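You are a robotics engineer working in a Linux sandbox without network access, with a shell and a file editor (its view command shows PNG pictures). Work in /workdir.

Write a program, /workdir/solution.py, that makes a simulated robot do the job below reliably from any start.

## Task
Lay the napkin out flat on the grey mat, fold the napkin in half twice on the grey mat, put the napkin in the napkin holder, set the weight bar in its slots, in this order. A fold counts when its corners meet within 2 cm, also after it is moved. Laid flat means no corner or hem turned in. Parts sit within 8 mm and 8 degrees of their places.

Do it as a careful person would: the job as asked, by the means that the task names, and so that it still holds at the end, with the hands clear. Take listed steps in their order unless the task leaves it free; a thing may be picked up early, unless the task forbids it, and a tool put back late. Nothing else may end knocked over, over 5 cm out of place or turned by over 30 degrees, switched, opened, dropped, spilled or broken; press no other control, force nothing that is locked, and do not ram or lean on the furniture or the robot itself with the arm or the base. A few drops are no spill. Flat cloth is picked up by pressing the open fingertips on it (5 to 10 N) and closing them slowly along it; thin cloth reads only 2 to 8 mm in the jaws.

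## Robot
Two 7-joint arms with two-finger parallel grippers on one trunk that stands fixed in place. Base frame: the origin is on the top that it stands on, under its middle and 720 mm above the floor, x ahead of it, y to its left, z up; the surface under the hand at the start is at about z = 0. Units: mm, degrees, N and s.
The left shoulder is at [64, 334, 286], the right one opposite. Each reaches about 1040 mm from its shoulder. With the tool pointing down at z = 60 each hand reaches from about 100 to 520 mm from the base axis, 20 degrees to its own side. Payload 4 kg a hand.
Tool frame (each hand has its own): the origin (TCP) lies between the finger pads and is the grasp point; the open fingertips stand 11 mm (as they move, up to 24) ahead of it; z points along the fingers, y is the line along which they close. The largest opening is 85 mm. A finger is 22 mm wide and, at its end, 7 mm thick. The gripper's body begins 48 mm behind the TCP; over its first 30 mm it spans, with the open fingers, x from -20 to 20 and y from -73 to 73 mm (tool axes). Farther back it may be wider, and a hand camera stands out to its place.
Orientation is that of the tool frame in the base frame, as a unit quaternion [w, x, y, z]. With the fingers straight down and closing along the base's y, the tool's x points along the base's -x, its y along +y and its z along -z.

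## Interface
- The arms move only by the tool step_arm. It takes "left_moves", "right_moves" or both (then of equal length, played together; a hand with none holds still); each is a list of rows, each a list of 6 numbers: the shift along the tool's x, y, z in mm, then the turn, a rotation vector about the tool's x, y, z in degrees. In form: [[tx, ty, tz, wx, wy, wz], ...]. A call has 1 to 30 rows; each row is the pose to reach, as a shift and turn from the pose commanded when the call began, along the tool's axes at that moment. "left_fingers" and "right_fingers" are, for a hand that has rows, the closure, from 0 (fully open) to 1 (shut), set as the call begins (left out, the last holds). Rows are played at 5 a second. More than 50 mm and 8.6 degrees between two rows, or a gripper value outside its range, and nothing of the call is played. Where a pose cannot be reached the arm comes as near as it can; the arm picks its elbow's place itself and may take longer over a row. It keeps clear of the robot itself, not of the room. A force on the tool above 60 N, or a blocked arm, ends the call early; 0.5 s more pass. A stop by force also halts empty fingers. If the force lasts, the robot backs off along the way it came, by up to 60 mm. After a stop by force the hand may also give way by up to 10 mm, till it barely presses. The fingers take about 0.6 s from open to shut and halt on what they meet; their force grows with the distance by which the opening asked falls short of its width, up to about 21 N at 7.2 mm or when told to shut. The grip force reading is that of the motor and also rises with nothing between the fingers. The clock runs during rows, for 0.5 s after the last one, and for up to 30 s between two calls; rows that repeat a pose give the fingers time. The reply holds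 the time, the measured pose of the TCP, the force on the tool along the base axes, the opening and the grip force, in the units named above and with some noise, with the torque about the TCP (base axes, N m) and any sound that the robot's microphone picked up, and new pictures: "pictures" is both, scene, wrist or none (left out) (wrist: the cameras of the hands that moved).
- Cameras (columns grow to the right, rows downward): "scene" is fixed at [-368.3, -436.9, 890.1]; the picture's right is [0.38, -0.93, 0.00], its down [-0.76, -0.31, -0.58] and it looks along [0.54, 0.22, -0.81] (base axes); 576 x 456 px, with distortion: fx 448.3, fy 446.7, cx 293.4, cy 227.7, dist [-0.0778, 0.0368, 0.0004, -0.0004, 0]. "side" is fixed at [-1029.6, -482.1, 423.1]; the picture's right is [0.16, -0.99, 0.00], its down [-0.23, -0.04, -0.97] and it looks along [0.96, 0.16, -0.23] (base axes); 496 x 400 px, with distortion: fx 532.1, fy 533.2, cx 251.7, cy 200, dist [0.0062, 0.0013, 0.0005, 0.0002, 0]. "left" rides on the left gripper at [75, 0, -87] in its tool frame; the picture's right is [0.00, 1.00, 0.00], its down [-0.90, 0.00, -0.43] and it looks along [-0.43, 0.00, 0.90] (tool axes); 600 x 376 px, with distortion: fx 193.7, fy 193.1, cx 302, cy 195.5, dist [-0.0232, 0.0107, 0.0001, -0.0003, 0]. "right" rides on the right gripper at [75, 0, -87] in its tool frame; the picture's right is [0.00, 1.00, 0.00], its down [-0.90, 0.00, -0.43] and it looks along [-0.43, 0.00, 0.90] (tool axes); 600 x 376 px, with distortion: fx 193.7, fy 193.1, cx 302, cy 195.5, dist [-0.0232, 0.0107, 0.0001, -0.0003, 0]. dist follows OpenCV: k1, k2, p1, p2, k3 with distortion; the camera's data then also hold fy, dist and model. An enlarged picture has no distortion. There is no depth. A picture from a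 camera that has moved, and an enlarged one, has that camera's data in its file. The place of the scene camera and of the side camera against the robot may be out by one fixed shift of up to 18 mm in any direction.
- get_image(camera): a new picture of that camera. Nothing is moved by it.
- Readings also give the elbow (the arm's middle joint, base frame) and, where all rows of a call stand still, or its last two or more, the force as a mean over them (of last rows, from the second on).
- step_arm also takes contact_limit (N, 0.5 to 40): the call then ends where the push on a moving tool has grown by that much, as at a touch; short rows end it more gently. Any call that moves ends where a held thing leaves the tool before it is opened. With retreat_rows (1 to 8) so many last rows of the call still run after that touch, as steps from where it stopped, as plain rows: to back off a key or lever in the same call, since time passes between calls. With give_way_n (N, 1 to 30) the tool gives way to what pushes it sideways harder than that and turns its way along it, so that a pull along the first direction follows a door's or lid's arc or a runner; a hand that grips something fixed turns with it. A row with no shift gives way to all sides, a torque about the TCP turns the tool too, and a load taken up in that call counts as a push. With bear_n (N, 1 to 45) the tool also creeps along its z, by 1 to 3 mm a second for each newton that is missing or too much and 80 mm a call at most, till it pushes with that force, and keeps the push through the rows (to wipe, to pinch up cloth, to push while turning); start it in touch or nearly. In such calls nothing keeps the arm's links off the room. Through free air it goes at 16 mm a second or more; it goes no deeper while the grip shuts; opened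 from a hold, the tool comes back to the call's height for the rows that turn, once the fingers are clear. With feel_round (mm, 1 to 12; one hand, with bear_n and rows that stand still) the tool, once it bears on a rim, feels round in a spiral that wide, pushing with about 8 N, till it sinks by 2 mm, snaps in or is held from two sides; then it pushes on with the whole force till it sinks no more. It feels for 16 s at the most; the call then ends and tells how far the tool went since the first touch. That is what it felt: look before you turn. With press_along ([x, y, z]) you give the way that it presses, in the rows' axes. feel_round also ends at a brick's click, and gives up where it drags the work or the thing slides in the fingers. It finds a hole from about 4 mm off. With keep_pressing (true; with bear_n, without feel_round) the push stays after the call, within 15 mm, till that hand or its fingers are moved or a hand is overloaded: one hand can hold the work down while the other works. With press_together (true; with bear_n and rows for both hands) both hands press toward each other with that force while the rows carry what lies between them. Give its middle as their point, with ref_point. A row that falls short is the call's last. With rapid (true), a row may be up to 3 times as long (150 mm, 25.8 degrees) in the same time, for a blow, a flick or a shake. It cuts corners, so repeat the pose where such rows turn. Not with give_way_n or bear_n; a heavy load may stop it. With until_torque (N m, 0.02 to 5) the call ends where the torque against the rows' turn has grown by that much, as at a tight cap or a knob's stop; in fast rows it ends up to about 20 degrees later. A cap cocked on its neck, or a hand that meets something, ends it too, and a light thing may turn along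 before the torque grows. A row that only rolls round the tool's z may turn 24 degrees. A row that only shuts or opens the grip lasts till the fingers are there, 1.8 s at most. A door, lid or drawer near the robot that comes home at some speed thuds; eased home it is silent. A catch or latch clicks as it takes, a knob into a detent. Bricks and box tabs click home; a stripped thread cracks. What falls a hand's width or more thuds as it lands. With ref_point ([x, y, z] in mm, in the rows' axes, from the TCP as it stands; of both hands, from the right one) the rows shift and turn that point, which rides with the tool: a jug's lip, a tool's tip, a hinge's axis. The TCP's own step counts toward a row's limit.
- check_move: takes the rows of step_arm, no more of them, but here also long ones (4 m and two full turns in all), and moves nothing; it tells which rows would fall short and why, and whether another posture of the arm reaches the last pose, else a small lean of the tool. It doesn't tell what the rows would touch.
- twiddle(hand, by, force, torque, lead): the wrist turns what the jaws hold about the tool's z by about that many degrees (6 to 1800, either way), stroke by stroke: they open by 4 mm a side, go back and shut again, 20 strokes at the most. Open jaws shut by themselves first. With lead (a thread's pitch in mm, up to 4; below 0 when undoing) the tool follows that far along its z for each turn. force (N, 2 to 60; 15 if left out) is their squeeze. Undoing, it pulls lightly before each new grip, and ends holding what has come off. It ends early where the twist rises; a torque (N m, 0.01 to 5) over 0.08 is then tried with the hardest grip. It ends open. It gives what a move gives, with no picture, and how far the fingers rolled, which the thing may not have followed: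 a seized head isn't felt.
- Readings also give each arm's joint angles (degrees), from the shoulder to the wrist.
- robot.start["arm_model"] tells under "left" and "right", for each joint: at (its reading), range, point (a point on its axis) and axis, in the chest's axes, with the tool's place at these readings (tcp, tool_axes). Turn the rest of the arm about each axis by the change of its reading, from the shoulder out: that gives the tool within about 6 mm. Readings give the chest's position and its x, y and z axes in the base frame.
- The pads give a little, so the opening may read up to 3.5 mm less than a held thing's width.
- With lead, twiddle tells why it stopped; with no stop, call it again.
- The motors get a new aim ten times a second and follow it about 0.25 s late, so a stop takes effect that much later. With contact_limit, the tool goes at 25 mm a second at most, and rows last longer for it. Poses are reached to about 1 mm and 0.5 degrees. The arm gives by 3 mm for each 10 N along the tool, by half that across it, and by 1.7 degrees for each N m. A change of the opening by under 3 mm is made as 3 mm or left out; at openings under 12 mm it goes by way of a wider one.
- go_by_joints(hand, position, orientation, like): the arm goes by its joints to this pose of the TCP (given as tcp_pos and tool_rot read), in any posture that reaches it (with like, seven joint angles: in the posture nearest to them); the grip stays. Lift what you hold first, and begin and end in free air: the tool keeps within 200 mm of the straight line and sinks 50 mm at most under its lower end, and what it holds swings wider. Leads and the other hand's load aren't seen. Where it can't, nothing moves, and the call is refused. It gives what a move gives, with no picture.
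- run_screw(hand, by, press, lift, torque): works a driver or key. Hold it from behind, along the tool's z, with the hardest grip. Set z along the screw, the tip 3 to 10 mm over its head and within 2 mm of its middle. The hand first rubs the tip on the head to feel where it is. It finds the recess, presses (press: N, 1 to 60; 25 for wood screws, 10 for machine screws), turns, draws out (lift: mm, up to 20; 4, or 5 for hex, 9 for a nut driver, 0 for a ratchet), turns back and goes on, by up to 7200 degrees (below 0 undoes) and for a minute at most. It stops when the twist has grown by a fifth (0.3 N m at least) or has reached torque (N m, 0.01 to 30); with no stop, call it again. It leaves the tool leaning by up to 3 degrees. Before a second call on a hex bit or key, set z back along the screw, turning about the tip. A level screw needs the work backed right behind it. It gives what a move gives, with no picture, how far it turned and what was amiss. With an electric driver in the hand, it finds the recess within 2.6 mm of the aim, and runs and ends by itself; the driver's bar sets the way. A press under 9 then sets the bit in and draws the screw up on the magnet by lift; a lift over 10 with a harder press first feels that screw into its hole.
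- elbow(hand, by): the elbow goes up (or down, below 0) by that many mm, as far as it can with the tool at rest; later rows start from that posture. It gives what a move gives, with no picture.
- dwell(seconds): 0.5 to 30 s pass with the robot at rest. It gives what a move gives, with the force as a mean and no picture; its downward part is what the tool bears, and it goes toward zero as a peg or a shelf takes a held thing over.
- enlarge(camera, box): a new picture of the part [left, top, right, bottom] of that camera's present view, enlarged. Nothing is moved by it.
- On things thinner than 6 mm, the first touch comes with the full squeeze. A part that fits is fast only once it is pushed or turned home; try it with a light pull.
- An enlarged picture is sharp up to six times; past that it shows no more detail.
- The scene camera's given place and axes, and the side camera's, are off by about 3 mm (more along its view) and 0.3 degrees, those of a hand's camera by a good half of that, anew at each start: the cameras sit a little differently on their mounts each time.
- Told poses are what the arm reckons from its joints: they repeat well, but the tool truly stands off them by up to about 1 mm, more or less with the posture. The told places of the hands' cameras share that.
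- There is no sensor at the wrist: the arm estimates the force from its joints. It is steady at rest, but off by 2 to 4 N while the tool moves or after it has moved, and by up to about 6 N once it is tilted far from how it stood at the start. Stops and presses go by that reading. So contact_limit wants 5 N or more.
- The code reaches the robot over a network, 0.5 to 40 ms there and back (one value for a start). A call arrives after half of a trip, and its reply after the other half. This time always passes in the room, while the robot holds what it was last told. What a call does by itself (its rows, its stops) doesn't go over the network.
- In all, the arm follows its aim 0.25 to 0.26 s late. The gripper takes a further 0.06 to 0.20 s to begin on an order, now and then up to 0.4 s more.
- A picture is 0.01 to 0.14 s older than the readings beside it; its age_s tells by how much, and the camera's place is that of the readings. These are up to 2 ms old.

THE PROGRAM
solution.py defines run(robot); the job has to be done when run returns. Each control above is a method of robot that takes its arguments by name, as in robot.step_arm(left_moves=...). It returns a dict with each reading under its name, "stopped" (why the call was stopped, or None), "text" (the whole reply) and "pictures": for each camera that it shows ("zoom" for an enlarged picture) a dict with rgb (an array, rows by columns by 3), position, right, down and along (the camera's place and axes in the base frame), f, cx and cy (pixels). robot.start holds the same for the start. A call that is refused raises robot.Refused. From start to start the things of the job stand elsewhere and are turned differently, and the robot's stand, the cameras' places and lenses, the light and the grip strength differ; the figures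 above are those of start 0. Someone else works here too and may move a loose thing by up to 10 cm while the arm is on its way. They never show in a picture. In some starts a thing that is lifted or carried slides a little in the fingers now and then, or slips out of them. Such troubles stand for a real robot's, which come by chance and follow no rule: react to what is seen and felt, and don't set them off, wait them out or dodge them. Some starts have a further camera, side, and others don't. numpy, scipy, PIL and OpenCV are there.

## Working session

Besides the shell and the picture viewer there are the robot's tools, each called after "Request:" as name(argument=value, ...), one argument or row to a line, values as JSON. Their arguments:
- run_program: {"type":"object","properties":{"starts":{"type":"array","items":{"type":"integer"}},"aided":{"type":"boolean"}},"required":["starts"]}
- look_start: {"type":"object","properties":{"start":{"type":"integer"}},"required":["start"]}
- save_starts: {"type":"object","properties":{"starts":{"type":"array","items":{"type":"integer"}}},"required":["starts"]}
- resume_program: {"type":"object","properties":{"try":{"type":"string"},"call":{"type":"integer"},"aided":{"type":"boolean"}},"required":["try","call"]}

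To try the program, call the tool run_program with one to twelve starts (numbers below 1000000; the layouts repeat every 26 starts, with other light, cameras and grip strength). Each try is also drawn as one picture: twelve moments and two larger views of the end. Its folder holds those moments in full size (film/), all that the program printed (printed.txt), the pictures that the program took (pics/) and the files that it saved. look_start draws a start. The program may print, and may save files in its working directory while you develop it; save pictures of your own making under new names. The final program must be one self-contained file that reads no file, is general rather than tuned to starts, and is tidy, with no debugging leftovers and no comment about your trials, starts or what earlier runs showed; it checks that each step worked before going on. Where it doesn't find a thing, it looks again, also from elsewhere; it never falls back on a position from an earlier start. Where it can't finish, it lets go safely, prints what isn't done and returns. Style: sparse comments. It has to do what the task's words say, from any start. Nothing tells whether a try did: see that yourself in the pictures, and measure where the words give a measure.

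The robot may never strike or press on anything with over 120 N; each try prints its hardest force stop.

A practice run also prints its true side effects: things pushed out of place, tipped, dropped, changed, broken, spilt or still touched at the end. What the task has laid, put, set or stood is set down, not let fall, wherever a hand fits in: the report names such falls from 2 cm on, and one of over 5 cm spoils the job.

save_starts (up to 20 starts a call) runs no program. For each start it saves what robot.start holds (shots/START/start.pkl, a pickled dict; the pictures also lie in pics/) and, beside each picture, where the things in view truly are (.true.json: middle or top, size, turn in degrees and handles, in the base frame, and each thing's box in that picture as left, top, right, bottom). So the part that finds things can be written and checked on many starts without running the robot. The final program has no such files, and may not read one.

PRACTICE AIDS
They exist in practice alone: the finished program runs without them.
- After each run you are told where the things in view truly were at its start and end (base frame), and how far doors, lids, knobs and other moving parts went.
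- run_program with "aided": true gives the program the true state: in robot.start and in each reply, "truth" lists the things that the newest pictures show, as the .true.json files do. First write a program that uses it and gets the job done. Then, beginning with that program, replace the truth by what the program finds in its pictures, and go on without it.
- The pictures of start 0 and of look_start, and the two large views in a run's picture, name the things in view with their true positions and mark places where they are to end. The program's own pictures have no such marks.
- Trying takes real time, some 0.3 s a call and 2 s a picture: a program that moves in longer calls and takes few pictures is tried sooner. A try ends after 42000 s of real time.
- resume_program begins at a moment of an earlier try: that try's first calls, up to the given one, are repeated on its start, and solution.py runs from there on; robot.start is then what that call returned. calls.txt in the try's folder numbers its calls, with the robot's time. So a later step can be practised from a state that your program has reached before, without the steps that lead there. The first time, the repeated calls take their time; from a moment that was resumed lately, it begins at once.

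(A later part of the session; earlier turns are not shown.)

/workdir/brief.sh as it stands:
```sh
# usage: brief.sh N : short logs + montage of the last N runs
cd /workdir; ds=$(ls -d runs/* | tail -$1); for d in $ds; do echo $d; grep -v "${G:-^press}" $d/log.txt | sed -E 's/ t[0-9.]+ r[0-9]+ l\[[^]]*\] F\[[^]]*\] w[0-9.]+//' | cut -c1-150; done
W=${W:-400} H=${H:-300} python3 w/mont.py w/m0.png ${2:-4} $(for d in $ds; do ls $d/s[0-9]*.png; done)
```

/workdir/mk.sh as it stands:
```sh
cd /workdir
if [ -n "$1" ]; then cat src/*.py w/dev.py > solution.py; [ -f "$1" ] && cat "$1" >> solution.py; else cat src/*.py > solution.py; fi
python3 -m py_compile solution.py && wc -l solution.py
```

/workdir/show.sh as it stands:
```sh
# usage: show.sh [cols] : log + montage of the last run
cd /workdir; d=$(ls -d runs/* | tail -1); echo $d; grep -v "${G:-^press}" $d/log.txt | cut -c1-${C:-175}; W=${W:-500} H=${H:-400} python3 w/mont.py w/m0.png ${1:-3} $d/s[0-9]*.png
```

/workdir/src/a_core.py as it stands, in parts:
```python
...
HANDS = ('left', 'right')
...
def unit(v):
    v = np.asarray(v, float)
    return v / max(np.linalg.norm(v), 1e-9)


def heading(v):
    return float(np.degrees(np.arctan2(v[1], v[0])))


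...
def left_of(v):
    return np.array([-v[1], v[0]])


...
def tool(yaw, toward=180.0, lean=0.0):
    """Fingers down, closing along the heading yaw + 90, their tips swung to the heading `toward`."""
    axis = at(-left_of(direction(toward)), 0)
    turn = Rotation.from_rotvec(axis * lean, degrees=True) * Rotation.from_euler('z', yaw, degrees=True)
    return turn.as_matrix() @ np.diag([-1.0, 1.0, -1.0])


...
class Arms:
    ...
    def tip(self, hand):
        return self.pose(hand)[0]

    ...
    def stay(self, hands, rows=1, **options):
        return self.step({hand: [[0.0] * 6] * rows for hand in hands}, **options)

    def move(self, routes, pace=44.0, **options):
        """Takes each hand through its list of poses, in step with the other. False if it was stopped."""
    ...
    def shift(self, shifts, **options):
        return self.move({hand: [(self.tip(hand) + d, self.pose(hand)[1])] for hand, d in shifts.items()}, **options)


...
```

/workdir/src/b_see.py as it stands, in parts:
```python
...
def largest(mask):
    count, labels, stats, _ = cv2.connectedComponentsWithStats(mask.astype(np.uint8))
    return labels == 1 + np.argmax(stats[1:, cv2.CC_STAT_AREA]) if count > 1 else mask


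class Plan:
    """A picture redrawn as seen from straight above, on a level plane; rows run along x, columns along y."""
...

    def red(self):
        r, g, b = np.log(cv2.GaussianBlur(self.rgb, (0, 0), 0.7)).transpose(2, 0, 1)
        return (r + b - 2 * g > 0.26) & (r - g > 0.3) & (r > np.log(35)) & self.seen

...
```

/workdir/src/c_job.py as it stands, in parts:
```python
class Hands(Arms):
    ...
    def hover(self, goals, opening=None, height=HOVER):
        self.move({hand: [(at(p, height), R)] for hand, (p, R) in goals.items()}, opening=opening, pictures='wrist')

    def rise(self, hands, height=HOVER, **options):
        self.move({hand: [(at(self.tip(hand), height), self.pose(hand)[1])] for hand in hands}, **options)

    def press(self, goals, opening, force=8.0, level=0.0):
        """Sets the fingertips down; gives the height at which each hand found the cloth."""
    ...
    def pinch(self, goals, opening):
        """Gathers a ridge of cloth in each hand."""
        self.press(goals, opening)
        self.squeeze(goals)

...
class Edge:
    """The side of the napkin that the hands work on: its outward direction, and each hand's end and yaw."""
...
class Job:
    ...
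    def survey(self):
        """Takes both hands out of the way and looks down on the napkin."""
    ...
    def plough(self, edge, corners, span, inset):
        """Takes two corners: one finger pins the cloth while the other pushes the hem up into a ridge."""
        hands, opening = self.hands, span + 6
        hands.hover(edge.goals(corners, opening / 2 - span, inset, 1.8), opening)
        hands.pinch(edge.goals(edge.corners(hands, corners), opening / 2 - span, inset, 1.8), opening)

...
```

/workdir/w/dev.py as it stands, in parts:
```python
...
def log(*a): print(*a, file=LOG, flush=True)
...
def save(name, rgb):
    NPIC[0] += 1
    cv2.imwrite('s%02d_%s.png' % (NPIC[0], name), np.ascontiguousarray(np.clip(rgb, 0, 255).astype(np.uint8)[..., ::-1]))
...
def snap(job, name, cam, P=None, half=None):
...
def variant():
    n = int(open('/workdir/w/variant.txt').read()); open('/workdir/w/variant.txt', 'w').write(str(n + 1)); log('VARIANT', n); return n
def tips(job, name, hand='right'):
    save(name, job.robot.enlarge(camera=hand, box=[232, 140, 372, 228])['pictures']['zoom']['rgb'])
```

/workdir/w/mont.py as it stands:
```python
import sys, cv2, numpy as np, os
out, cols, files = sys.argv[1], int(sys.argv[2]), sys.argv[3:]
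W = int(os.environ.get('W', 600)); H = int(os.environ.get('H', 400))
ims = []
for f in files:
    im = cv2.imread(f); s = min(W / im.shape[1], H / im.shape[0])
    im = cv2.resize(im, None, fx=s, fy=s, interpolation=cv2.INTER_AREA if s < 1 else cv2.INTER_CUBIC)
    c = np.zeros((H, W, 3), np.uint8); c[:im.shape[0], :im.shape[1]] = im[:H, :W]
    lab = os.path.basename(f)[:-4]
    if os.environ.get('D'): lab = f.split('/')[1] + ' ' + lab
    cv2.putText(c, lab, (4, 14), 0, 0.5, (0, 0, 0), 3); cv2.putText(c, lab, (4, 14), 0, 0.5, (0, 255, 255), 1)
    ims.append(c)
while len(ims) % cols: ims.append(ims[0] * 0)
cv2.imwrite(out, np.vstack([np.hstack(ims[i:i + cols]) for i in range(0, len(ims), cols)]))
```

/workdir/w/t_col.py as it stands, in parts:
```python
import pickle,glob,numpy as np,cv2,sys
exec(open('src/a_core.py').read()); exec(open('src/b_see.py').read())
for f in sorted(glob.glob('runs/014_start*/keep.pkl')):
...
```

```bash
cd /workdir; python3 - <<'E'
s=open('src/b_see.py').read()
s=s.replace("""    def red(self):""","""    def halfway(self, mask, p, way):
        \"\"\"The middle of the mask along a line through p, and its length there.\"\"\"
        offsets = self.xy[largest(mask)] - p
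        along = offsets[np.abs(offsets @ left_of(way)) < 10] @ way
        if len(along) < 100:
            return p, 0.0
        low, high = np.percentile(along, (1, 99))
        return p + way * (low + high) / 2, (high - low) / 0.98

    def red(self):""")
open('src/b_see.py','w').write(s)
E
cat > w/e1.py <<'E'
def run(robot):
    job=Job(robot); hands=job.hands
    v=variant(); opening=[72,66,78][v]
    cloth=job.survey()
    near_left, near_right, far_right, far_left = cloth.square
    onward = unit(far_left + near_left - far_right - near_right)
    far=-left_of(onward); turn=heading(far)
    yaws={'left':turn,'right':turn+180}
    spots={'left':(near_left+near_right)/2+16*far,'right':(far_left+far_right)/2-13*far}
    hands.move({'left': [((260, 0, 130), tool(45))], 'right': [((430, -330, 130), tool(110))]})
    hands.hover({h:(spots[h],tool(yaws[h])) for h in HANDS},opening,120)
    for h in HANDS:
        P=Plan(hands.now['pictures'][h],spots[h]-[60,240],spots[h]+[60,240],3.0,1.0,fingers=True)
        m=P.cloth(); old=spots[h]
        spots[h],L=P.halfway(m,spots[h],onward); log(h,old.round(1),spots[h].round(1),L)
    hands.pinch({h:(spots[h],tool(yaws[h])) for h in HANDS},opening)
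    tips(job,'r'); tips(job,'l','left')
    mid=(spots['left']+spots['right'])/2; half=np.linalg.norm(spots['left']-spots['right'])/2; start=mid[1]
    def both(*stations):
        return {hand: [((mid[0] - side * half, y, z), tool(90 - 90 * side, 90, lean)) for y, z, lean in stations]
                for hand, side in zip(HANDS, (1, -1))}
    hands.shift({h:(0,0,38) for h in HANDS},pace=20)
    hands.move(both((start + 20, 120, 0), (start + 90, 195, 0), (105, 195, 5)), pace=30)
    snap(job,'hang','scene',(310,100,100),170)
    hands.move(both((75, 152, 10), (15, 136, 20), (-80, 65, 30), (-150, 15, 33)), pace=25)
    hands.stay(HANDS, 1, opening=22)
    hands.move(both((-180, 40, 27), (-195, 80, 15)), pace=25)
    snap(job,'end','scene',(310,-90,0),170)
E
echo 0 > w/variant.txt; sh mk.sh w/e1.py
```

```text
861 solution.py
```

Request:
resume_program(
  try="063_start12",
  call=71,
  aided=true,
)

```text
start 12: the program ran to its end; ended at 135 s after 17 calls; force stops 0; side effects: none; picture: runs/066_start12/film.png
truly, at the start (base frame, mm): napkin middle [193.0, -150.0, 11.0], its own corners [[129.0, 37.0, 1.0], [25.0, -216.0, 1.0], [153.0, -303.0, 2.0], [294.0, -48.0, 3.0]], 53% lying open; grey mat top [182.0, -180.0, 0.0], turned -90.0 degrees; napkin holder top [100.0, -580.0, 4.0], turned -90.0 degrees; weight bar middle [278.0, -510.0, 17.0], turned 93.0 degrees; napkin holder middle [100.0, -580.0, 21.0], turned -90.0 degrees
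truly, at the end (base frame, mm): napkin middle [313.0, -85.0, 3.0], its own corners [[379.0, 36.0, 1.0], [404.0, 3.0, 2.0], [399.0, -4.0, 1.0], [402.0, 6.0, 2.0]], 27% lying open; grey mat top [182.0, -180.0, 0.0], turned -90.0 degrees; napkin holder top [100.0, -580.0, 4.0], turned -90.0 degrees; weight bar middle [278.0, -510.0, 17.0], turned 93.0 degrees; napkin holder middle [100.0, -580.0, 21.0], turned -90.0 degrees; fittings case leaflet middle [404.0, -480.0, -172.0], turned -90.0 degrees
```

```bash
cd /workdir; W=400 H=320 sh show.sh 5
```

```text
runs/066_start12
VARIANT 0
survey:1         t108.5 r1 l[330,131,387] F[0,1,1] w85.2 r[421,-560,267] F[1,-1,1] w85.2 | [[411,78,1],[407,-295,1],[403,-297,1],[411,74,2]] 0.51 16.0
   LOCATE MAT z0 score 0.46 [ 180.7 -181.3] 0.25
   SEEN area 0.489 corners [[226, 73], [220, -294], [407, -290], [408, 72]] len [368.0, 188.0, 362.0, 183.0] square [[225, 78], [218, -300], [406, -302], [408, 78]]
run:15           t113.8 r7 l[261,-1,130] F[0,2,0] w85.2 r[429,-330,131] F[1,0,-1] w85.2 | [[411,78,1],[407,-295,1],[403,-297,1],[411,74,2]] 0.51 16.0
hover:9          t116.2 r11 l[238,-112,121] F[-1,3,2] w72.0 r[394,-111,120] F[1,0,0] w72.0 | [[411,78,1],[407,-295,1],[403,-297,1],[411,74,2]] 0.51 16.0
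left [ 237.7 -111.4] [ 237.7 -105.9] 384.53131059048627
right [ 394.1 -111.9] [ 394.1 -108.7] 377.14647447691675
squeeze:1        t124.4 r83 l[239,-106,3] F[1,3,8] w2.8 r[396,-109,2] F[-1,-3,8] w3.6 | [[411,51,1],[408,-265,1],[401,-263,2],[409,43,2]] 0.42 36.0
run:2            t125.4 r98 l[239,-106,38] F[2,0,0] w2.8 r[394,-109,35] F[0,1,0] w3.2 | [[402,49,1],[404,-257,1],[396,-255,2],[401,38,2]] 0.4 67.0
run:12           t128.5 r135 l[237,105,195] F[1,2,1] w2.8 r[395,106,195] F[0,-1,-1] w3.2 | [[379,102,9],[406,89,39],[395,83,39],[400,117,41]] 0.06 226.0
run:15           t132.0 r178 l[238,-150,15] F[0,4,1] w2.8 r[395,-151,14] F[0,2,0] w3.2 | [[379,36,1],[404,3,2],[399,-4,1],[402,6,2]] 0.26 40.0
run:1            t133.1 r187 l[238,-150,15] F[0,4,2] w21.6 r[395,-150,14] F[0,2,0] w22.4 | [[380,36,1],[404,3,2],[399,-4,1],[402,6,2]] 0.27 34.0
run:4            t134.7 r194 l[238,-195,81] F[0,2,0] w21.6 r[394,-194,81] F[1,0,-2] w22.4 | [[379,36,1],[404,3,2],[399,-4,1],[402,6,2]] 0.27 18.0
```

View /workdir/w/m0.png

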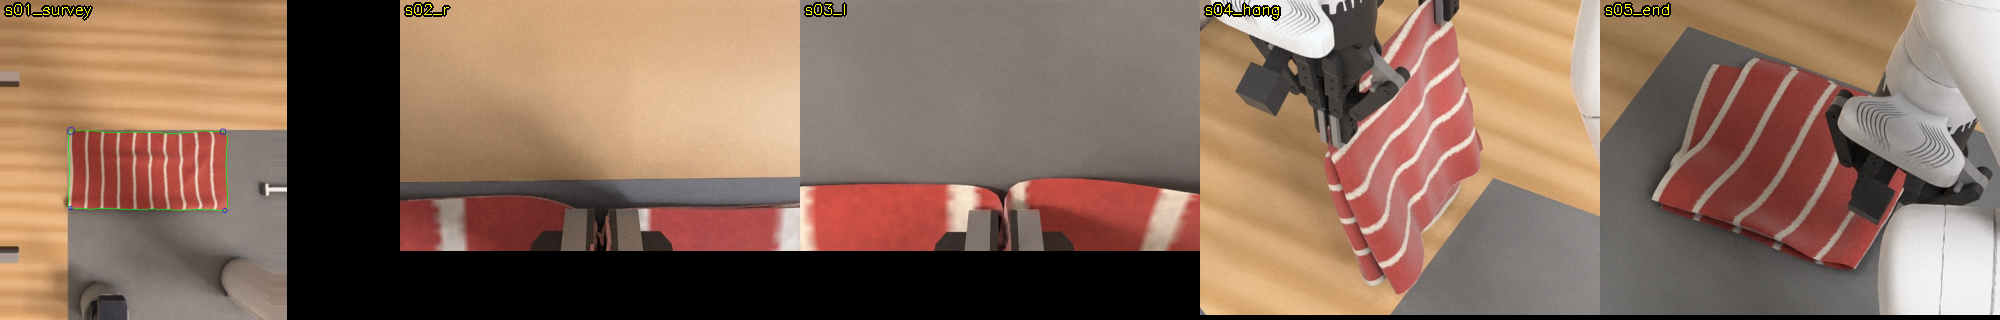

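```bash
cd /workdir
python3 - <<'E'
s=open('w/e1.py').read()
s=s.replace("opening=[72,66,78][v]","opening=72; up=[0,30][v]")
s=s.replace("""    hands.pinch({h:(spots[h],tool(yaws[h])) for h in HANDS},opening)
    tips(job,'r'); tips(job,'l','left')
""","""    hands.pinch({'left':(spots['left'],tool(yaws['left']))},opening)
    if up: hands.shift({'left':(0,0,up)},pace=15)
    save('seed', job.robot.enlarge(camera='right', box=[222, 140, 382, 240])['pictures']['zoom']['rgb'])
    snap(job,'seed','scene',(330,-108,0),130)
    hands.pinch({'right':(spots['right'],tool(yaws['right']))},opening)
    tips(job,'r')
""")
s=s.replace("hands.shift({h:(0,0,38) for h in HANDS},pace=20)","hands.rise(HANDS,40,pace=20)")
s=s.replace("    snap(job,'hang','scene',(310,100,100),170)\n","    return\n")
open('w/e1.py','w').write(s)
s=open('w/dev.py').read()
s=s.replace("box=[232, 140, 372, 228]","box=[252, 190, 352, 253]")
open('w/dev.py','w').write(s)
E
echo 0 > w/variant.txt; sh mk.sh w/e1.py
```

```text
865 solution.py
```

Request:
resume_program(
  try="063_start12",
  call=71,
  aided=true,
)

```text
start 12: the program ran to its end; ended at 138 s after 16 calls; force stops 0; side effects: nh napkin is still touched; picture: runs/067_start12/film.png
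truly, at the start (base frame, mm): napkin middle [193.0, -150.0, 11.0], its own corners [[129.0, 37.0, 1.0], [25.0, -216.0, 1.0], [153.0, -303.0, 2.0], [294.0, -48.0, 3.0]], 53% lying open; grey mat top [182.0, -180.0, 0.0], turned -90.0 degrees; napkin holder top [100.0, -580.0, 4.0], turned -90.0 degrees; weight bar middle [278.0, -510.0, 17.0], turned 93.0 degrees; napkin holder middle [100.0, -580.0, 21.0], turned -90.0 degrees
truly, at the end (base frame, mm): napkin middle [306.0, 102.0, 129.0], its own corners [[401.0, 104.0, 41.0], [391.0, 87.0, 36.0], [371.0, 89.0, 39.0], [397.0, 120.0, 48.0]], 7% lying open; grey mat top [182.0, -180.0, 0.0], turned -90.0 degrees; napkin holder top [100.0, -580.0, 4.0], turned -90.0 degrees; weight bar middle [278.0, -510.0, 17.0], turned 93.0 degrees; plate rack leaflet middle [404.0, 120.0, -172.0], turned -90.0 degrees
```

Request:
resume_program(
  try="063_start12",
  call=71,
  aided=true,
)

```text
start 12: the program crashed; ended at 129 s after 14 calls; force stops 0; side effects: nh napkin is still touched; picture: runs/068_start12/film.png
truly, at the start (base frame, mm): napkin middle [193.0, -150.0, 11.0], its own corners [[129.0, 37.0, 1.0], [25.0, -216.0, 1.0], [153.0, -303.0, 2.0], [294.0, -48.0, 3.0]], 53% lying open; grey mat top [182.0, -180.0, 0.0], turned -90.0 degrees; napkin holder top [100.0, -580.0, 4.0], turned -90.0 degrees; weight bar middle [278.0, -510.0, 17.0], turned 93.0 degrees; napkin holder middle [100.0, -580.0, 21.0], turned -90.0 degrees
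truly, at the end (base frame, mm): napkin middle [304.0, -95.0, 9.0], its own corners [[379.0, 69.0, 1.0], [410.0, -230.0, 1.0], [402.0, -237.0, 1.0], [374.0, 62.0, 2.0]], 39% lying open; grey mat top [182.0, -180.0, 0.0], turned -90.0 degrees; napkin holder top [100.0, -580.0, 4.0], turned -90.0 degrees; weight bar middle [278.0, -510.0, 17.0], turned 93.0 degrees; plate rack leaflet middle [404.0, 120.0, -172.0], turned -90.0 degrees; fittings case leaflet middle [404.0, -480.0, -172.0], turned -90.0 degrees
Traceback (most recent call last):
  File "solution.py", line 853, in run
    hands.pinch({'right':(spots['right'],tool(yaws['right']))},opening)
    ~~~~~~~~~~~^^^^^^^^^^^^^^^^^^^^^^^^^^^^^^^^^^^^^^^^^^^^^^^^^^^^^^^^
  File "solution.py", line 402, in pinch
    self.squeeze(goals)
    ~~~~~~~~~~~~^^^^^^^
  File "solution.py", line 412, in squeeze
    self.check_grip(hands)
    ~~~~~~~~~~~~~~~^^^^^^^
  File "solution.py", line 416, in check_grip
    raise Failed('the napkin is not in the fingers')
<run_path>.Failed: the napkin is not in the fingers
```

```bash
cd /workdir; W=450 H=320 sh brief.sh 2 4
```

```text
runs/067_start12
VARIANT 0
survey:1         r[421,-560,267] F[1,-1,1] w85.2 | [[411,78,1],[407,-295,1],[403,-297,1],[411,74,2]] 0.51 16.0
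   LOCATE MAT z0 score 0.46 [ 180.7 -181.3] 0.25
   SEEN area 0.489 corners [[226, 73], [220, -294], [407, -290], [408, 72]] len [368.0, 188.0, 362.0, 183.0] square [[225, 78], [218, -300], [406, -30
run:15           r[430,-330,131] F[1,0,-1] w85.2 | [[411,78,1],[407,-295,1],[403,-297,1],[411,74,2]] 0.51 16.0
hover:9          r[394,-112,120] F[0,0,0] w72.0 | [[411,78,1],[407,-295,1],[403,-297,1],[411,74,2]] 0.51 16.0
left [ 237.8 -111.4] [ 237.9 -106.3] 383.73993780977014
right [ 394.1 -111.9] [ 394.1 -108.9] 375.73407164173966
squeeze:1        r[394,-112,120] F[0,0,0] w72.0 | [[383,71,1],[382,-284,1],[373,-284,1],[377,66,2]] 0.43 35.0
squeeze:1        r[395,-109,2] F[-1,1,8] w3.2 | [[403,49,1],[412,-249,1],[405,-251,1],[398,42,2]] 0.4 38.0
rise:2           r[394,-110,37] F[-1,1,0] w2.8 | [[406,35,1],[407,-245,1],[400,-243,2],[402,25,2]] 0.38 73.0
run:12           r[395,104,194] F[0,1,-1] w2.8 | [[401,104,41],[391,87,36],[371,89,39],[397,120,48]] 0.07 229.0
runs/068_start12
VARIANT 1
survey:1         r[421,-560,267] F[1,-1,1] w85.2 | [[411,78,1],[407,-295,1],[403,-297,1],[411,74,2]] 0.51 16.0
   LOCATE MAT z0 score 0.46 [ 180.7 -181.3] 0.25
   SEEN area 0.489 corners [[226, 73], [220, -294], [407, -290], [408, 72]] len [368.0, 188.0, 362.0, 183.0] square [[224, 78], [218, -300], [406, -30
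run:15           r[430,-330,131] F[2,0,-1] w85.2 | [[411,78,1],[407,-295,1],[403,-297,1],[411,74,2]] 0.51 16.0
hover:9          r[394,-111,120] F[0,0,0] w72.0 | [[411,78,1],[407,-295,1],[403,-297,1],[411,74,2]] 0.51 16.0
left [ 237.4 -111.4] [ 237.5 -106.3] 383.74210798752387
right [ 394.1 -111.9] [ 394.2 -109.3] 376.54647116205723
squeeze:1        r[394,-111,120] F[0,0,0] w72.0 | [[381,72,1],[382,-281,1],[373,-280,1],[376,65,2]] 0.43 36.0
run:2            r[394,-111,120] F[0,0,0] w72.0 | [[379,69,1],[378,-275,1],[369,-275,1],[374,62,2]] 0.42 58.0
squeeze:1        r[397,-107,1] F[-2,1,11] w0.0 | [[379,69,1],[410,-230,1],[402,-237,1],[374,62,2]] 0.39 58.0 STOP stopped in row 1 (right hand): the h
```

View /workdir/w/m0.png

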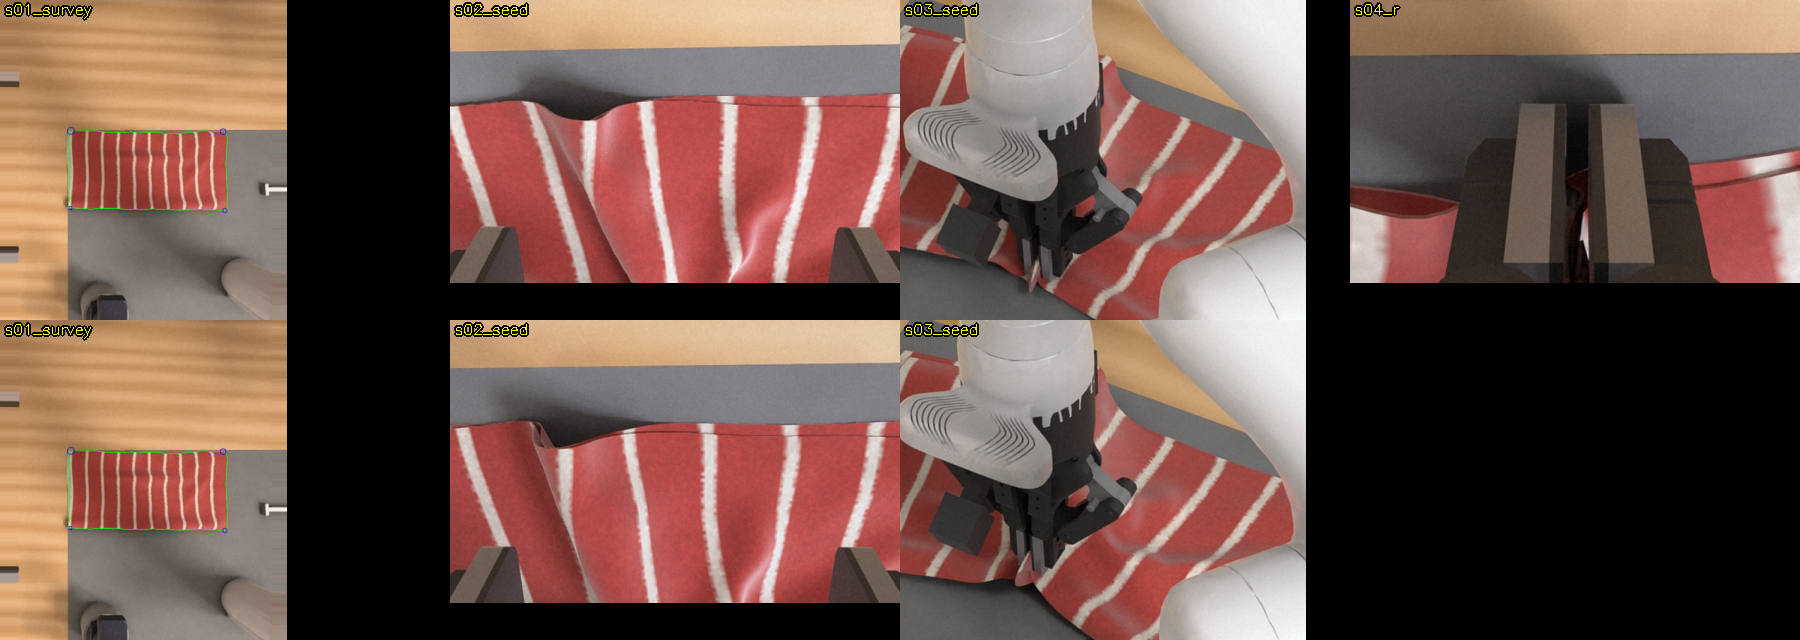

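```bash
cd /workdir
for r in 038 039; do cut -c1-190 runs/${r}_start12/log.txt | grep -v "^press"; done; awk '/^def run/{n++} n>=1' runs/039_start12/solution.py | awk '/^def run/{buf=""} {buf=buf"\n"$0} END{print buf}'; W=400 H=320 python3 w/mont.py w/m0.png 4 runs/039_start12/s[0-9]*.png
```

```text
run:24           t103.4 r4 l[240,99,200] F[1,2,0] w85.2 r[399,-280,200] F[0,2,1] w85.2 | [[224,96,2],[220,-277,1],[225,-286,1],[225,94,1]] 0.52 15.0
hover:9          t105.9 r8 l[234,67,74] F[0,0,1] w66.4 r[396,63,76] F[1,1,-1] w66.4 | [[224,96,2],[220,-277,1],[225,-286,1],[225,94,1]] 0.52 15.0
run:1            t112.9 r50 l[237,66,2] F[3,1,7] w3.2 r[394,63,2] F[-1,0,8] w8.0 | [[227,67,4],[202,-232,1],[206,-241,1],[230,66,1]] 0.44 32.0
run:3            t114.1 r62 l[236,52,44] F[0,2,1] w3.2 r[394,46,44] F[1,1,0] w2.8 | [[225,52,47],[202,-232,1],[206,-241,1],[228,52,44]] 0.41 75.0
run:11           t116.9 r82 l[237,70,341] F[1,1,2] w3.2 r[394,70,340] F[0,1,0] w2.8 | [[227,71,343],[223,86,27],[221,106,25],[229,70,340]] 0.06 371.0
run:15           t121.7 r119 l[234,-206,104] F[2,2,2] w3.2 r[394,-204,103] F[-1,-1,-2] w2.8 | [[224,-206,106],[225,39,1],[227,56,1],[227,-206,104]] 0.36 134.0
run:10           t124.3 r142 l[235,-13,15] F[1,0,1] w3.2 r[394,-14,14] F[-1,-2,1] w2.8 | [[225,-13,17],[224,38,1],[227,56,1],[228,-13,14]] 0.27 45.0
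run:1            t125.6 r151 l[235,-13,15] F[0,0,1] w66.0 r[394,-14,13] F[0,-1,0] w66.0 | [[226,22,12],[225,38,1],[227,56,1],[233,6,3]] 0.26 33.0
run:3            t126.9 r157 l[235,-14,80] F[0,2,2] w66.0 r[395,-14,79] F[0,0,-1] w66.0 | [[228,28,11],[225,38,1],[227,56,1],[233,6,3]] 0.26 33.0

def run(robot):
    job=Job(robot); arms=job.arms
    X={'left':236.,'right':394.}
    def both(*stations):
        return {hand: [((X[hand], y, z), tool(90 - 90 * side, 90, lean)) for y, z, lean in stations]
                for hand, side in zip(HANDS, (1, -1))}
    arms.move(both((-10,170,0),(10,290,0),(70,340,0)),pace=35)
    snap(job,'hang','scene',(310,70,180),260)
    arms.move(both((45,305,0),(-15,280,0),(-105,200,0),(-205,105,0)),pace=28)
    snap(job,'half','scene',(310,-100,40),200)
    snap(job,'half','left'); snap(job,'half','right')
    c=np.array(nap(arms.now)['own_corners']); F=(c[1]+c[2])/2; dx=F[0]-(c[0][0]+c[3][0])/2
    for h in HANDS: X[h]+=dx
    y=F[1]
    arms.move(both((y-170,105,0),(y-110,70,0),(y-62,14,0)),pace=25)
    snap(job,'down','left',(X['left']-8,y-50,10),90)
    arms.stay(HANDS,1,opening=66)
    snap(job,'open','left',(X['left']-8,y-50,10),90)
    arms.shift({h:(0,0,65) for h in HANDS},pace=25)
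    snap(job,'up','left',(X['left']-8,y-50,10),130)
    snap(job,'up','right',(X['right']+8,y-50,10),130)
```

View /workdir/w/m0.png

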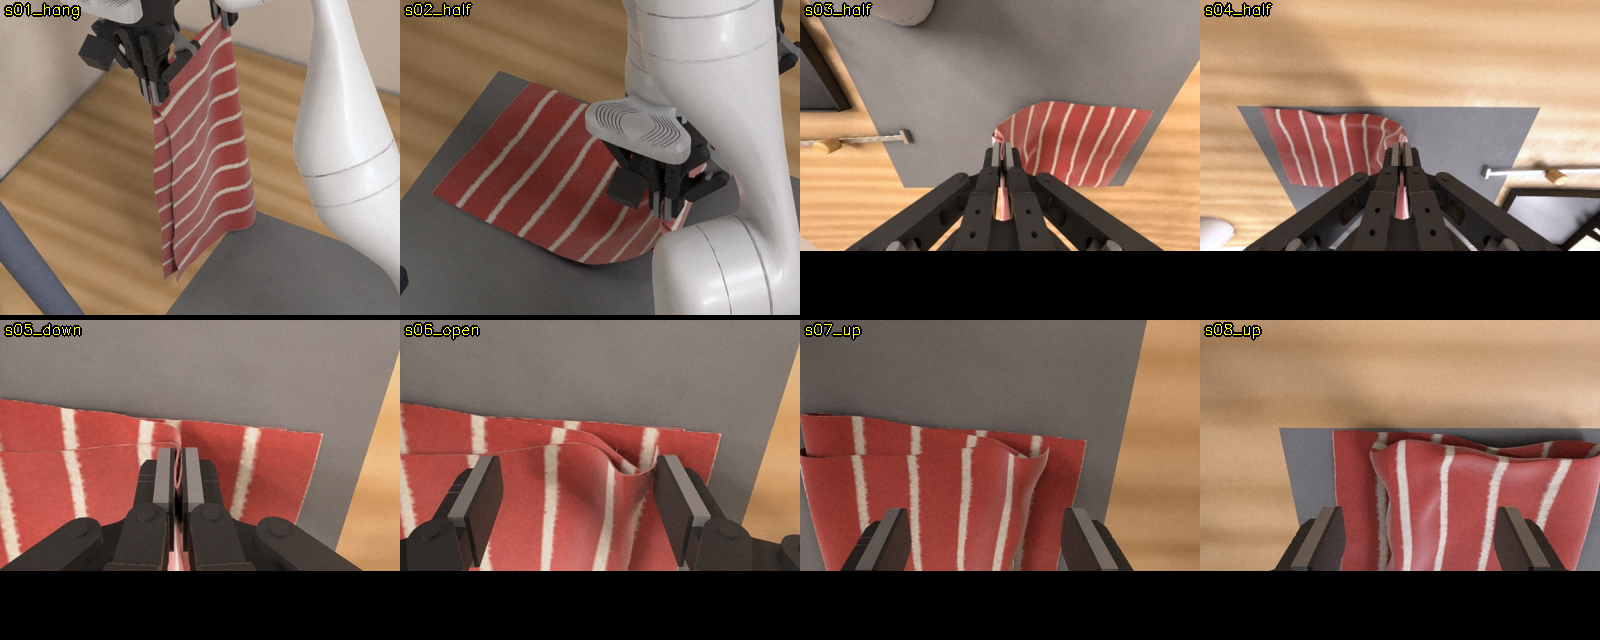

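```bash
cd /workdir; cat > w/e1.py <<'E'
def run(robot):
    job=Job(robot); hands=job.hands
    cloth=job.survey(); span,inset=61,10
    near_left, near_right, far_right, far_left = cloth.square
    onward = unit(far_left + near_left - far_right - near_right)
    turn = heading(onward) - 90
    sides, yaws = {'left': left_of(onward), 'right': -left_of(onward)}, {'left': turn, 'right': turn + 180}
    hands.move({'left': [((240, 80, 150), tool(45))], 'right': [((430, -250, 150), tool(110))]})
    job.plough(Edge(onward, sides, yaws), {'left': near_left, 'right': far_left}, span, inset)
    X={h:hands.tip(h)[0] for h in HANDS}; y0=hands.tip('right')[1]
    def both(*stations):
        return {hand: [((X[hand], y, z), tool(90 - 90 * side, 90, lean)) for y, z, lean in stations]
                for hand, side in zip(HANDS, (1, -1))}
    hands.shift({h:(0,-12,40) for h in HANDS},pace=20)
    hands.move(both((-10,170,0),(10,290,0),(100,340,0)),pace=35)
    snap(job,'hang','scene',(310,70,180),260)
    hands.move(both((75,305,0),(15,280,0)),pace=28)
    hands.move(both((-75,200,0)),pace=28)
    hands.move(both((-175,105,0)),pace=28)
    hands.move(both((-215,95,0)),pace=28)
    snap(job,'half','scene',(310,-100,40),200)
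    hands.move(both((-140,110,0),(-90,95,0)),pace=28,pictures='wrist')
    snap(job,'back','scene',(310,-50,40),200)
E
sh mk.sh w/e1.py
```

```text
856 solution.py
```

Request:
resume_program(
  try="063_start12",
  call=71,
  aided=true,
)

```text
start 12: the program ran to its end; ended at 141 s after 21 calls; force stops 0; side effects: nh napkin is still touched; picture: runs/069_start12/film.png
truly, at the start (base frame, mm): napkin middle [193.0, -150.0, 11.0], its own corners [[129.0, 37.0, 1.0], [25.0, -216.0, 1.0], [153.0, -303.0, 2.0], [294.0, -48.0, 3.0]], 53% lying open; grey mat top [182.0, -180.0, 0.0], turned -90.0 degrees; napkin holder top [100.0, -580.0, 4.0], turned -90.0 degrees; weight bar middle [278.0, -510.0, 17.0], turned 93.0 degrees; napkin holder middle [100.0, -580.0, 21.0], turned -90.0 degrees
truly, at the end (base frame, mm): napkin middle [332.0, -74.0, 33.0], its own corners [[409.0, -89.0, 94.0], [419.0, 28.0, 1.0], [431.0, 11.0, 1.0], [407.0, -89.0, 93.0]], 29% lying open; grey mat top [182.0, -180.0, 0.0], turned -90.0 degrees; napkin holder top [100.0, -580.0, 4.0], turned -90.0 degrees; weight bar middle [278.0, -510.0, 17.0], turned 93.0 degrees; plate rack leaflet middle [404.0, 120.0, -172.0], turned -90.0 degrees
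```

```bash
cd /workdir; W=450 H=360 sh show.sh 3; tail -3 $(ls -d runs/* | tail -1)/calls.txt
```

```text
runs/069_start12
survey:1         t108.5 r1 l[330,131,387] F[0,1,1] w85.2 r[421,-560,267] F[1,-1,1] w85.2 | [[411,78,1],[407,-295,1],[403,-297,1],[411,74,2]] 0.51 16.0
   LOCATE MAT z0 score 0.46 [ 180.7 -181.3] 0.25
   SEEN area 0.489 corners [[226, 73], [220, -294], [407, -290], [408, 72]] len [368.0, 188.0, 362.0, 183.0] square [[225, 78], [218, -300], [406, -302], [408, 78]]
run:15           t113.7 r8 l[240,79,150] F[0,2,0] w85.2 r[429,-250,151] F[2,-1,-1] w85.2 | [[411,78,1],[407,-295,1],[403,-297,1],[411,74,2]] 0.51 16.0
hover:9          t116.1 r12 l[235,50,75] F[-1,2,0] w67.2 r[398,51,74] F[0,0,0] w67.2 | [[411,78,1],[407,-295,1],[403,-297,1],[411,74,2]] 0.51 16.0
   CORNER [225.  78.] ([226.2, 82.4], -88, -7)
   CORNER [408.  78.] ([411.7, 73.8], 169, -90)
squeeze:1        t124.8 r88 l[237,54,1] F[1,2,8] w3.2 r[404,46,2] F[0,-2,7] w5.6 | [[409,47,2],[402,-271,1],[394,-272,1],[407,48,2]] 0.45 31.0
squeeze:1        t126.4 r105 l[237,54,1] F[1,2,8] w3.2 r[403,46,2] F[0,-1,-1] w23.6 | [[409,50,1],[402,-271,1],[394,-272,1],[406,52,1]] 0.46 31.0
squeeze:1        t127.9 r124 l[237,54,1] F[1,2,8] w3.2 r[404,46,2] F[0,-2,-1] w3.2 | [[409,47,1],[402,-271,1],[394,-272,1],[407,47,1]] 0.45 33.0
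run:3            t129.0 r137 l[236,43,40] F[-2,1,1] w3.2 r[402,34,36] F[-2,1,-1] w3.2 | [[407,34,35],[402,-271,1],[394,-272,1],[406,35,35]] 0.43 67.0
run:12           t132.0 r167 l[237,100,339] F[0,3,1] w3.2 r[404,99,341] F[0,0,0] w3.2 | [[410,99,340],[434,129,27],[434,127,28],[408,100,339]] 0.08 371.0
run:5            t134.3 r190 l[238,16,280] F[0,0,1] w3.2 r[404,16,279] F[1,0,-1] w3.2 | [[409,16,278],[423,54,1],[434,46,1],[408,17,278]] 0.14 309.0
run:5            t135.8 r206 l[236,-75,200] F[1,2,0] w3.2 r[404,-76,200] F[1,0,0] w3.2 | [[409,-75,199],[422,44,1],[436,32,1],[407,-75,199]] 0.23 230.0
run:5            t137.3 r222 l[237,-176,105] F[0,2,2] w3.2 r[404,-175,106] F[0,1,0] w3.2 | [[409,-175,105],[422,41,1],[434,26,1],[408,-174,104]] 0.35 136.0
run:2            t138.4 r233 l[237,-215,95] F[0,1,1] w3.2 r[403,-215,95] F[-1,0,0] w3.2 | [[408,-215,94],[419,28,1],[431,11,1],[407,-214,94]] 0.37 125.0
run:5            t140.7 r260 l[237,-90,95] F[0,0,2] w3.2 r[403,-90,95] F[-2,0,0] w3.2 | [[409,-89,94],[419,28,1],[431,11,1],[407,-89,93]] 0.29 125.0
90 138.4 s enlarge
91 140.7 s step_arm
92 140.7 s enlarge
```

View /workdir/w/m0.png

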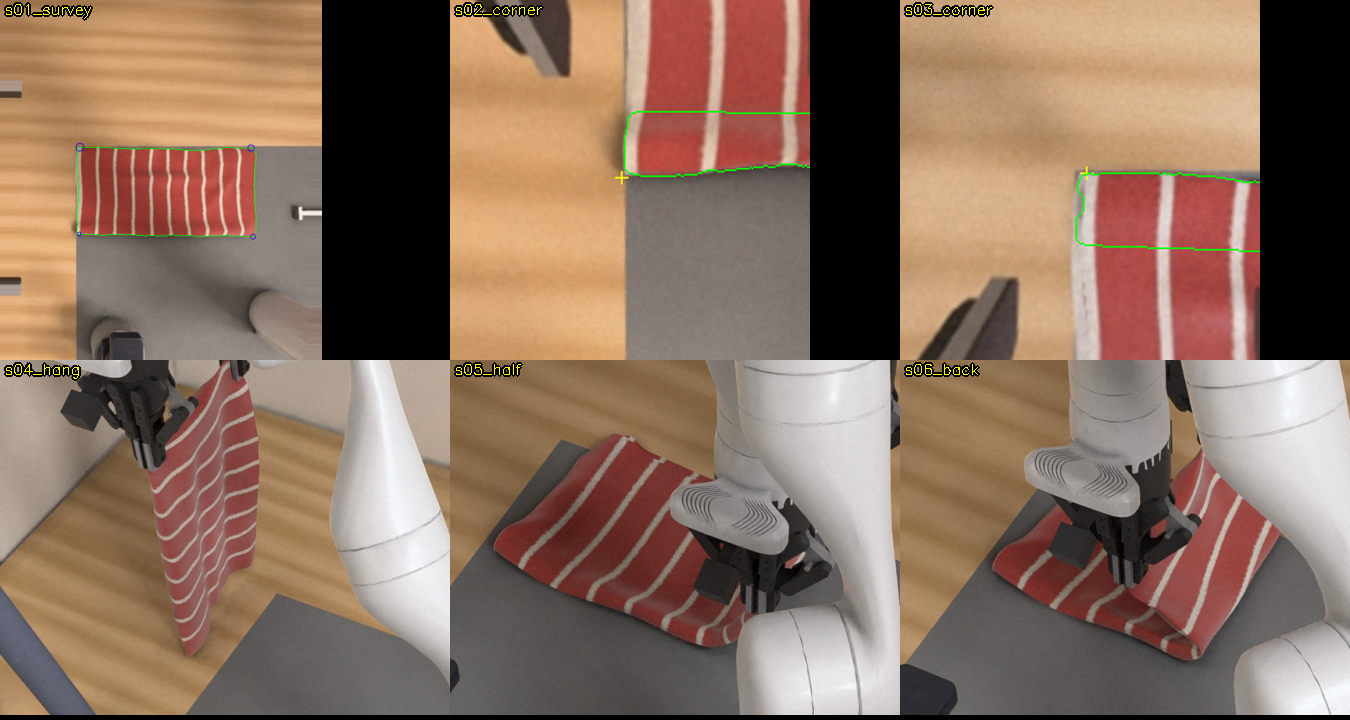

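```bash
cd /workdir
grep -n "13[2-7]\.[0-9] s" runs/065_start12/calls.txt; cut -c1-170 runs/043_start12/log.txt | tail -22; cut -c1-170 runs/053_start12/log.txt
```

```text
83:83 132.2 s step_arm
84:84 134.0 s step_arm
85:85 135.5 s step_arm
86:86 136.4 s step_arm
87:87 137.7 s step_arm
run:7            t79.8 r72 l[384,69,23] F[0,-1,2] w2.0 r[376,-290,30] F[0,0,0] w1.6 | [[414,74,1],[403,-298,1],[375,-295,29],[384,74,22]] 0.49 44.0
run:1            t81.1 r75 l[384,69,23] F[0,-1,2] w60.0 r[377,-290,30] F[0,0,0] w60.0 | [[414,74,1],[405,-298,1],[392,-300,9],[411,72,2]] 0.51 17.0
run:2            t82.0 r75 l[384,68,68] F[1,1,-2] w60.0 r[376,-291,75] F[-1,-1,1] w60.0 | [[414,74,1],[405,-298,1],[392,-300,9],[411,72,2]] 0.51 17.0
hover:1          t83.3 r79 l[393,66,76] F[0,0,0] w0.0 r[385,-291,75] F[-1,-1,1] w0.0 | [[414,74,1],[405,-298,1],[392,-300,9],[411,72,2]] 0.51 17.0
press:4          t84.9 r82 l[393,67,2] F[-1,1,6] w0.0 r[385,-291,2] F[0,0,1] w0.0 | [[414,74,0],[406,-298,1],[393,-303,1],[419,70,1]] 0.51 17.0
press:2          t85.8 r86 l[394,67,2] F[-2,2,7] w0.0 r[385,-291,2] F[-2,-1,8] w0.0 | [[414,74,0],[406,-298,0],[393,-303,1],[419,70,1]] 0.51 17.0
rise:2           t86.7 r89 l[392,67,72] F[2,-1,1] w0.0 r[385,-291,72] F[0,1,-2] w0.0 | [[414,75,1],[405,-298,1],[392,-303,5],[417,71,1]] 0.51 17.0
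rise:1           t106.6 r10 l[237,-17,45] F[1,0,0] w84.8 r[401,-16,45] F[1,1,-1] w85.2 | [[412,54,1],[414,12,20],[405,9,28],[408,51,2]] 0.24 28.0
run:1            t107.9 r11 l[237,-52,40] F[-1,1,2] w20.4 r[401,-53,41] F[2,0,1] w20.0 | [[412,54,1],[414,12,20],[405,9,28],[408,51,2]] 0.24 28.0
press:2          t108.8 r14 l[237,-53,4] F[0,2,6] w20.4 r[402,-52,5] F[0,1,6] w19.6 | [[412,54,1],[414,12,20],[405,9,28],[408,51,2]] 0.24 28.0
press:2          t109.7 r19 l[237,-53,4] F[0,3,6] w20.4 r[402,-52,5] F[-1,1,6] w19.6 | [[412,54,1],[414,12,20],[405,9,28],[408,51,2]] 0.24 28.0
run:1            t111.0 r28 l[237,-44,3] F[0,2,4] w35.6 r[402,-45,4] F[1,-2,4] w34.8 | [[411,54,1],[412,22,18],[404,17,27],[408,51,2]] 0.24 27.0
run:1            t112.2 r34 l[237,-37,1] F[-1,2,4] w50.4 r[401,-38,2] F[0,-1,3] w50.0 | [[416,52,1],[416,21,18],[407,16,28],[413,49,2]] 0.25 28.0
run:1            t113.4 r40 l[237,-31,0] F[0,2,1] w62.4 r[402,-31,0] F[0,-1,0] w62.0 | [[414,54,1],[417,24,18],[406,20,29],[412,51,2]] 0.25 32.0
run:1            t114.6 r47 l[237,-25,-4] F[-1,2,2] w74.4 r[401,-25,-3] F[1,0,1] w74.0 | [[415,54,1],[416,45,15],[408,60,1],[412,51,2]] 0.26 25.0
run:1            t115.9 r55 l[237,-20,-8] F[-1,0,0] w85.2 r[402,-20,-7] F[1,-2,0] w85.2 | [[415,54,1],[413,55,16],[408,61,1],[412,51,2]] 0.25 23.0
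rise:2           t117.0 r59 l[237,-19,75] F[1,2,1] w85.2 r[402,-19,76] F[-1,1,0] w85.2 | [[415,54,1],[415,53,13],[408,60,1],[412,51,2]] 0.27 25.0
```

```bash
cd /workdir; cat > w/e1.py <<'E'
def run(robot):
    job=Job(robot); h=job.hands; H=['right']
    R=tool(180)
    h.move({'left':[((240,60,250),tool(0))],'right':[((405,20,80),R)]},opening=0)
    snap(job,'a','right',(408,40,5),60)
    for y,f in ((22,8),(38,8),(50,8),(22,25),(38,25),(50,25)):
        h.move({'right':[((405,y,35),R)]})
        h.press({'right':((405,y),R)},0,f,level=3)
        h.rise(H,45); log('after',y,f)
    h.move({'right':[((405,20,80),R)]})
    snap(job,'b','right',(408,40,5),60)
E
sh mk.sh w/e1.py; tail -8 runs/053_start12/calls.txt
```

```text
844 solution.py
79 115.9 s enlarge
80 117.0 s step_arm
81 117.0 s get_image
82 117.0 s enlarge
83 117.0 s get_image
84 117.0 s enlarge
85 117.1 s get_image
86 117.1 s enlarge
```

Request:
resume_program(
  try="053_start12",
  call=72,
  aided=true,
)

```text
start 12: the program ran to its end; ended at 139 s after 33 calls; force stops 0; side effects: none; picture: runs/070_start12/film.png
truly, at the start (base frame, mm): napkin middle [193.0, -150.0, 11.0], its own corners [[129.0, 37.0, 1.0], [25.0, -216.0, 1.0], [153.0, -303.0, 2.0], [294.0, -48.0, 3.0]], 53% lying open; grey mat top [182.0, -180.0, 0.0], turned -90.0 degrees; napkin holder top [100.0, -580.0, 4.0], turned -90.0 degrees; weight bar middle [278.0, -510.0, 17.0], turned 93.0 degrees; napkin holder middle [100.0, -580.0, 21.0], turned -90.0 degrees
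truly, at the end (base frame, mm): napkin middle [328.0, -38.0, 5.0], its own corners [[417.0, 55.0, 1.0], [419.0, 19.0, 16.0], [409.0, 13.0, 24.0], [414.0, 51.0, 2.0]], 25% lying open; grey mat top [182.0, -180.0, 0.0], turned -90.0 degrees; napkin holder top [100.0, -580.0, 4.0], turned -90.0 degrees; weight bar middle [278.0, -510.0, 17.0], turned 93.0 degrees; plate rack leaflet middle [404.0, 120.0, -172.0], turned -90.0 degrees
```

```bash
cd /workdir; G=xxx W=600 H=400 sh brief.sh 1 2
```

```text
runs/070_start12
run:7            r[405,21,79] F[1,1,0] w0.0 | [[416,52,1],[416,21,18],[407,16,28],[413,49,2]] 0.25 28.0
run:2            r[405,21,35] F[0,0,0] w0.0 | [[416,52,1],[416,21,18],[407,16,28],[413,49,2]] 0.25 28.0
press:2          r[404,22,5] F[0,0,1] w0.0 | [[416,53,1],[418,10,3],[408,5,6],[414,50,2]] 0.25 25.0
press:2          r[405,22,4] F[-1,-1,7] w0.0 | [[417,53,1],[418,10,2],[408,5,4],[414,50,2]] 0.25 25.0
rise:1           r[405,22,42] F[-2,1,-1] w0.0 | [[416,52,1],[417,18,17],[409,12,25],[413,49,2]] 0.25 26.0
after 22 8
run:1            r[404,37,35] F[-1,0,1] w0.0 | [[416,52,1],[417,18,17],[409,12,25],[413,49,2]] 0.25 26.0
press:2          r[405,39,5] F[0,0,0] w0.0 | [[416,52,1],[417,18,17],[409,12,25],[413,49,2]] 0.25 26.0
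press:2          r[406,39,2] F[-2,-2,8] w0.0 | [[417,53,0],[417,18,17],[409,13,25],[414,50,1]] 0.25 26.0
rise:1           r[405,38,42] F[1,0,0] w0.0 | [[416,53,1],[417,18,17],[409,12,25],[413,50,2]] 0.25 26.0
after 38 8
run:1            r[406,51,35] F[1,-1,-1] w0.0 | [[416,53,1],[417,18,17],[409,12,25],[413,50,2]] 0.25 26.0
press:2          r[405,50,5] F[0,2,-1] w0.0 | [[416,53,1],[417,18,17],[409,12,25],[413,50,2]] 0.25 26.0
press:2          r[405,50,1] F[-1,-1,8] w0.0 | [[417,53,0],[417,18,16],[409,13,25],[414,50,1]] 0.25 26.0
rise:1           r[405,49,41] F[0,-2,1] w0.0 | [[416,53,1],[417,18,17],[408,12,25],[413,50,2]] 0.25 26.0
after 50 8
run:1            r[405,22,35] F[0,0,-1] w0.0 | [[416,53,1],[417,18,17],[408,12,25],[413,50,2]] 0.25 26.0
press:2          r[405,22,5] F[0,0,2] w0.0 | [[416,53,1],[417,10,3],[407,3,6],[413,50,2]] 0.25 25.0
press:2          r[406,22,3] F[-4,-4,19] w0.0 | [[416,53,1],[418,11,2],[408,4,4],[414,50,2]] 0.25 25.0
press:2          r[406,23,3] F[-5,-5,25] w0.0 | [[417,54,1],[419,11,2],[408,4,4],[414,51,2]] 0.25 25.0
rise:1           r[404,22,32] F[1,1,1] w0.0 | [[416,53,1],[418,18,16],[408,12,24],[413,50,2]] 0.25 27.0
after 22 25
run:1            r[406,38,35] F[1,1,0] w0.0 | [[416,53,1],[418,18,16],[408,12,24],[413,50,2]] 0.25 27.0
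press:2          r[405,37,5] F[1,1,1] w0.0 | [[416,53,1],[418,18,16],[408,12,24],[413,50,2]] 0.25 27.0
press:2          r[406,39,2] F[-1,-4,18] w0.0 | [[417,54,0],[418,17,15],[408,11,21],[414,51,1]] 0.25 27.0
press:2          r[406,39,1] F[-2,-5,24] w0.0 | [[417,54,0],[418,17,15],[408,11,21],[414,51,1]] 0.25 27.0
rise:1           r[404,38,31] F[0,-1,0] w0.0 | [[416,54,1],[418,18,16],[409,12,24],[414,51,2]] 0.25 27.0
after 38 25
run:1            r[406,51,37] F[1,-1,-1] w0.0 | [[416,54,1],[418,18,16],[409,12,24],[414,51,2]] 0.25 27.0
press:2          r[405,49,4] F[1,0,0] w0.0 | [[416,54,1],[418,18,16],[409,12,24],[414,51,2]] 0.25 27.0
press:2          r[406,51,1] F[-1,-3,16] w0.0 | [[417,55,0],[419,19,16],[409,14,24],[415,52,1]] 0.25 27.0
press:2          r[406,51,1] F[-3,-5,25] w0.0 | [[418,55,0],[419,20,16],[410,14,24],[415,52,1]] 0.25 27.0
rise:1           r[405,50,33] F[-1,3,0] w0.0 | [[417,55,1],[419,19,16],[409,13,24],[414,51,2]] 0.25 27.0
after 50 25
run:2            r[405,20,80] F[1,0,0] w0.0 | [[417,55,1],[419,19,16],[409,13,24],[414,51,2]] 0.25 27.0
```

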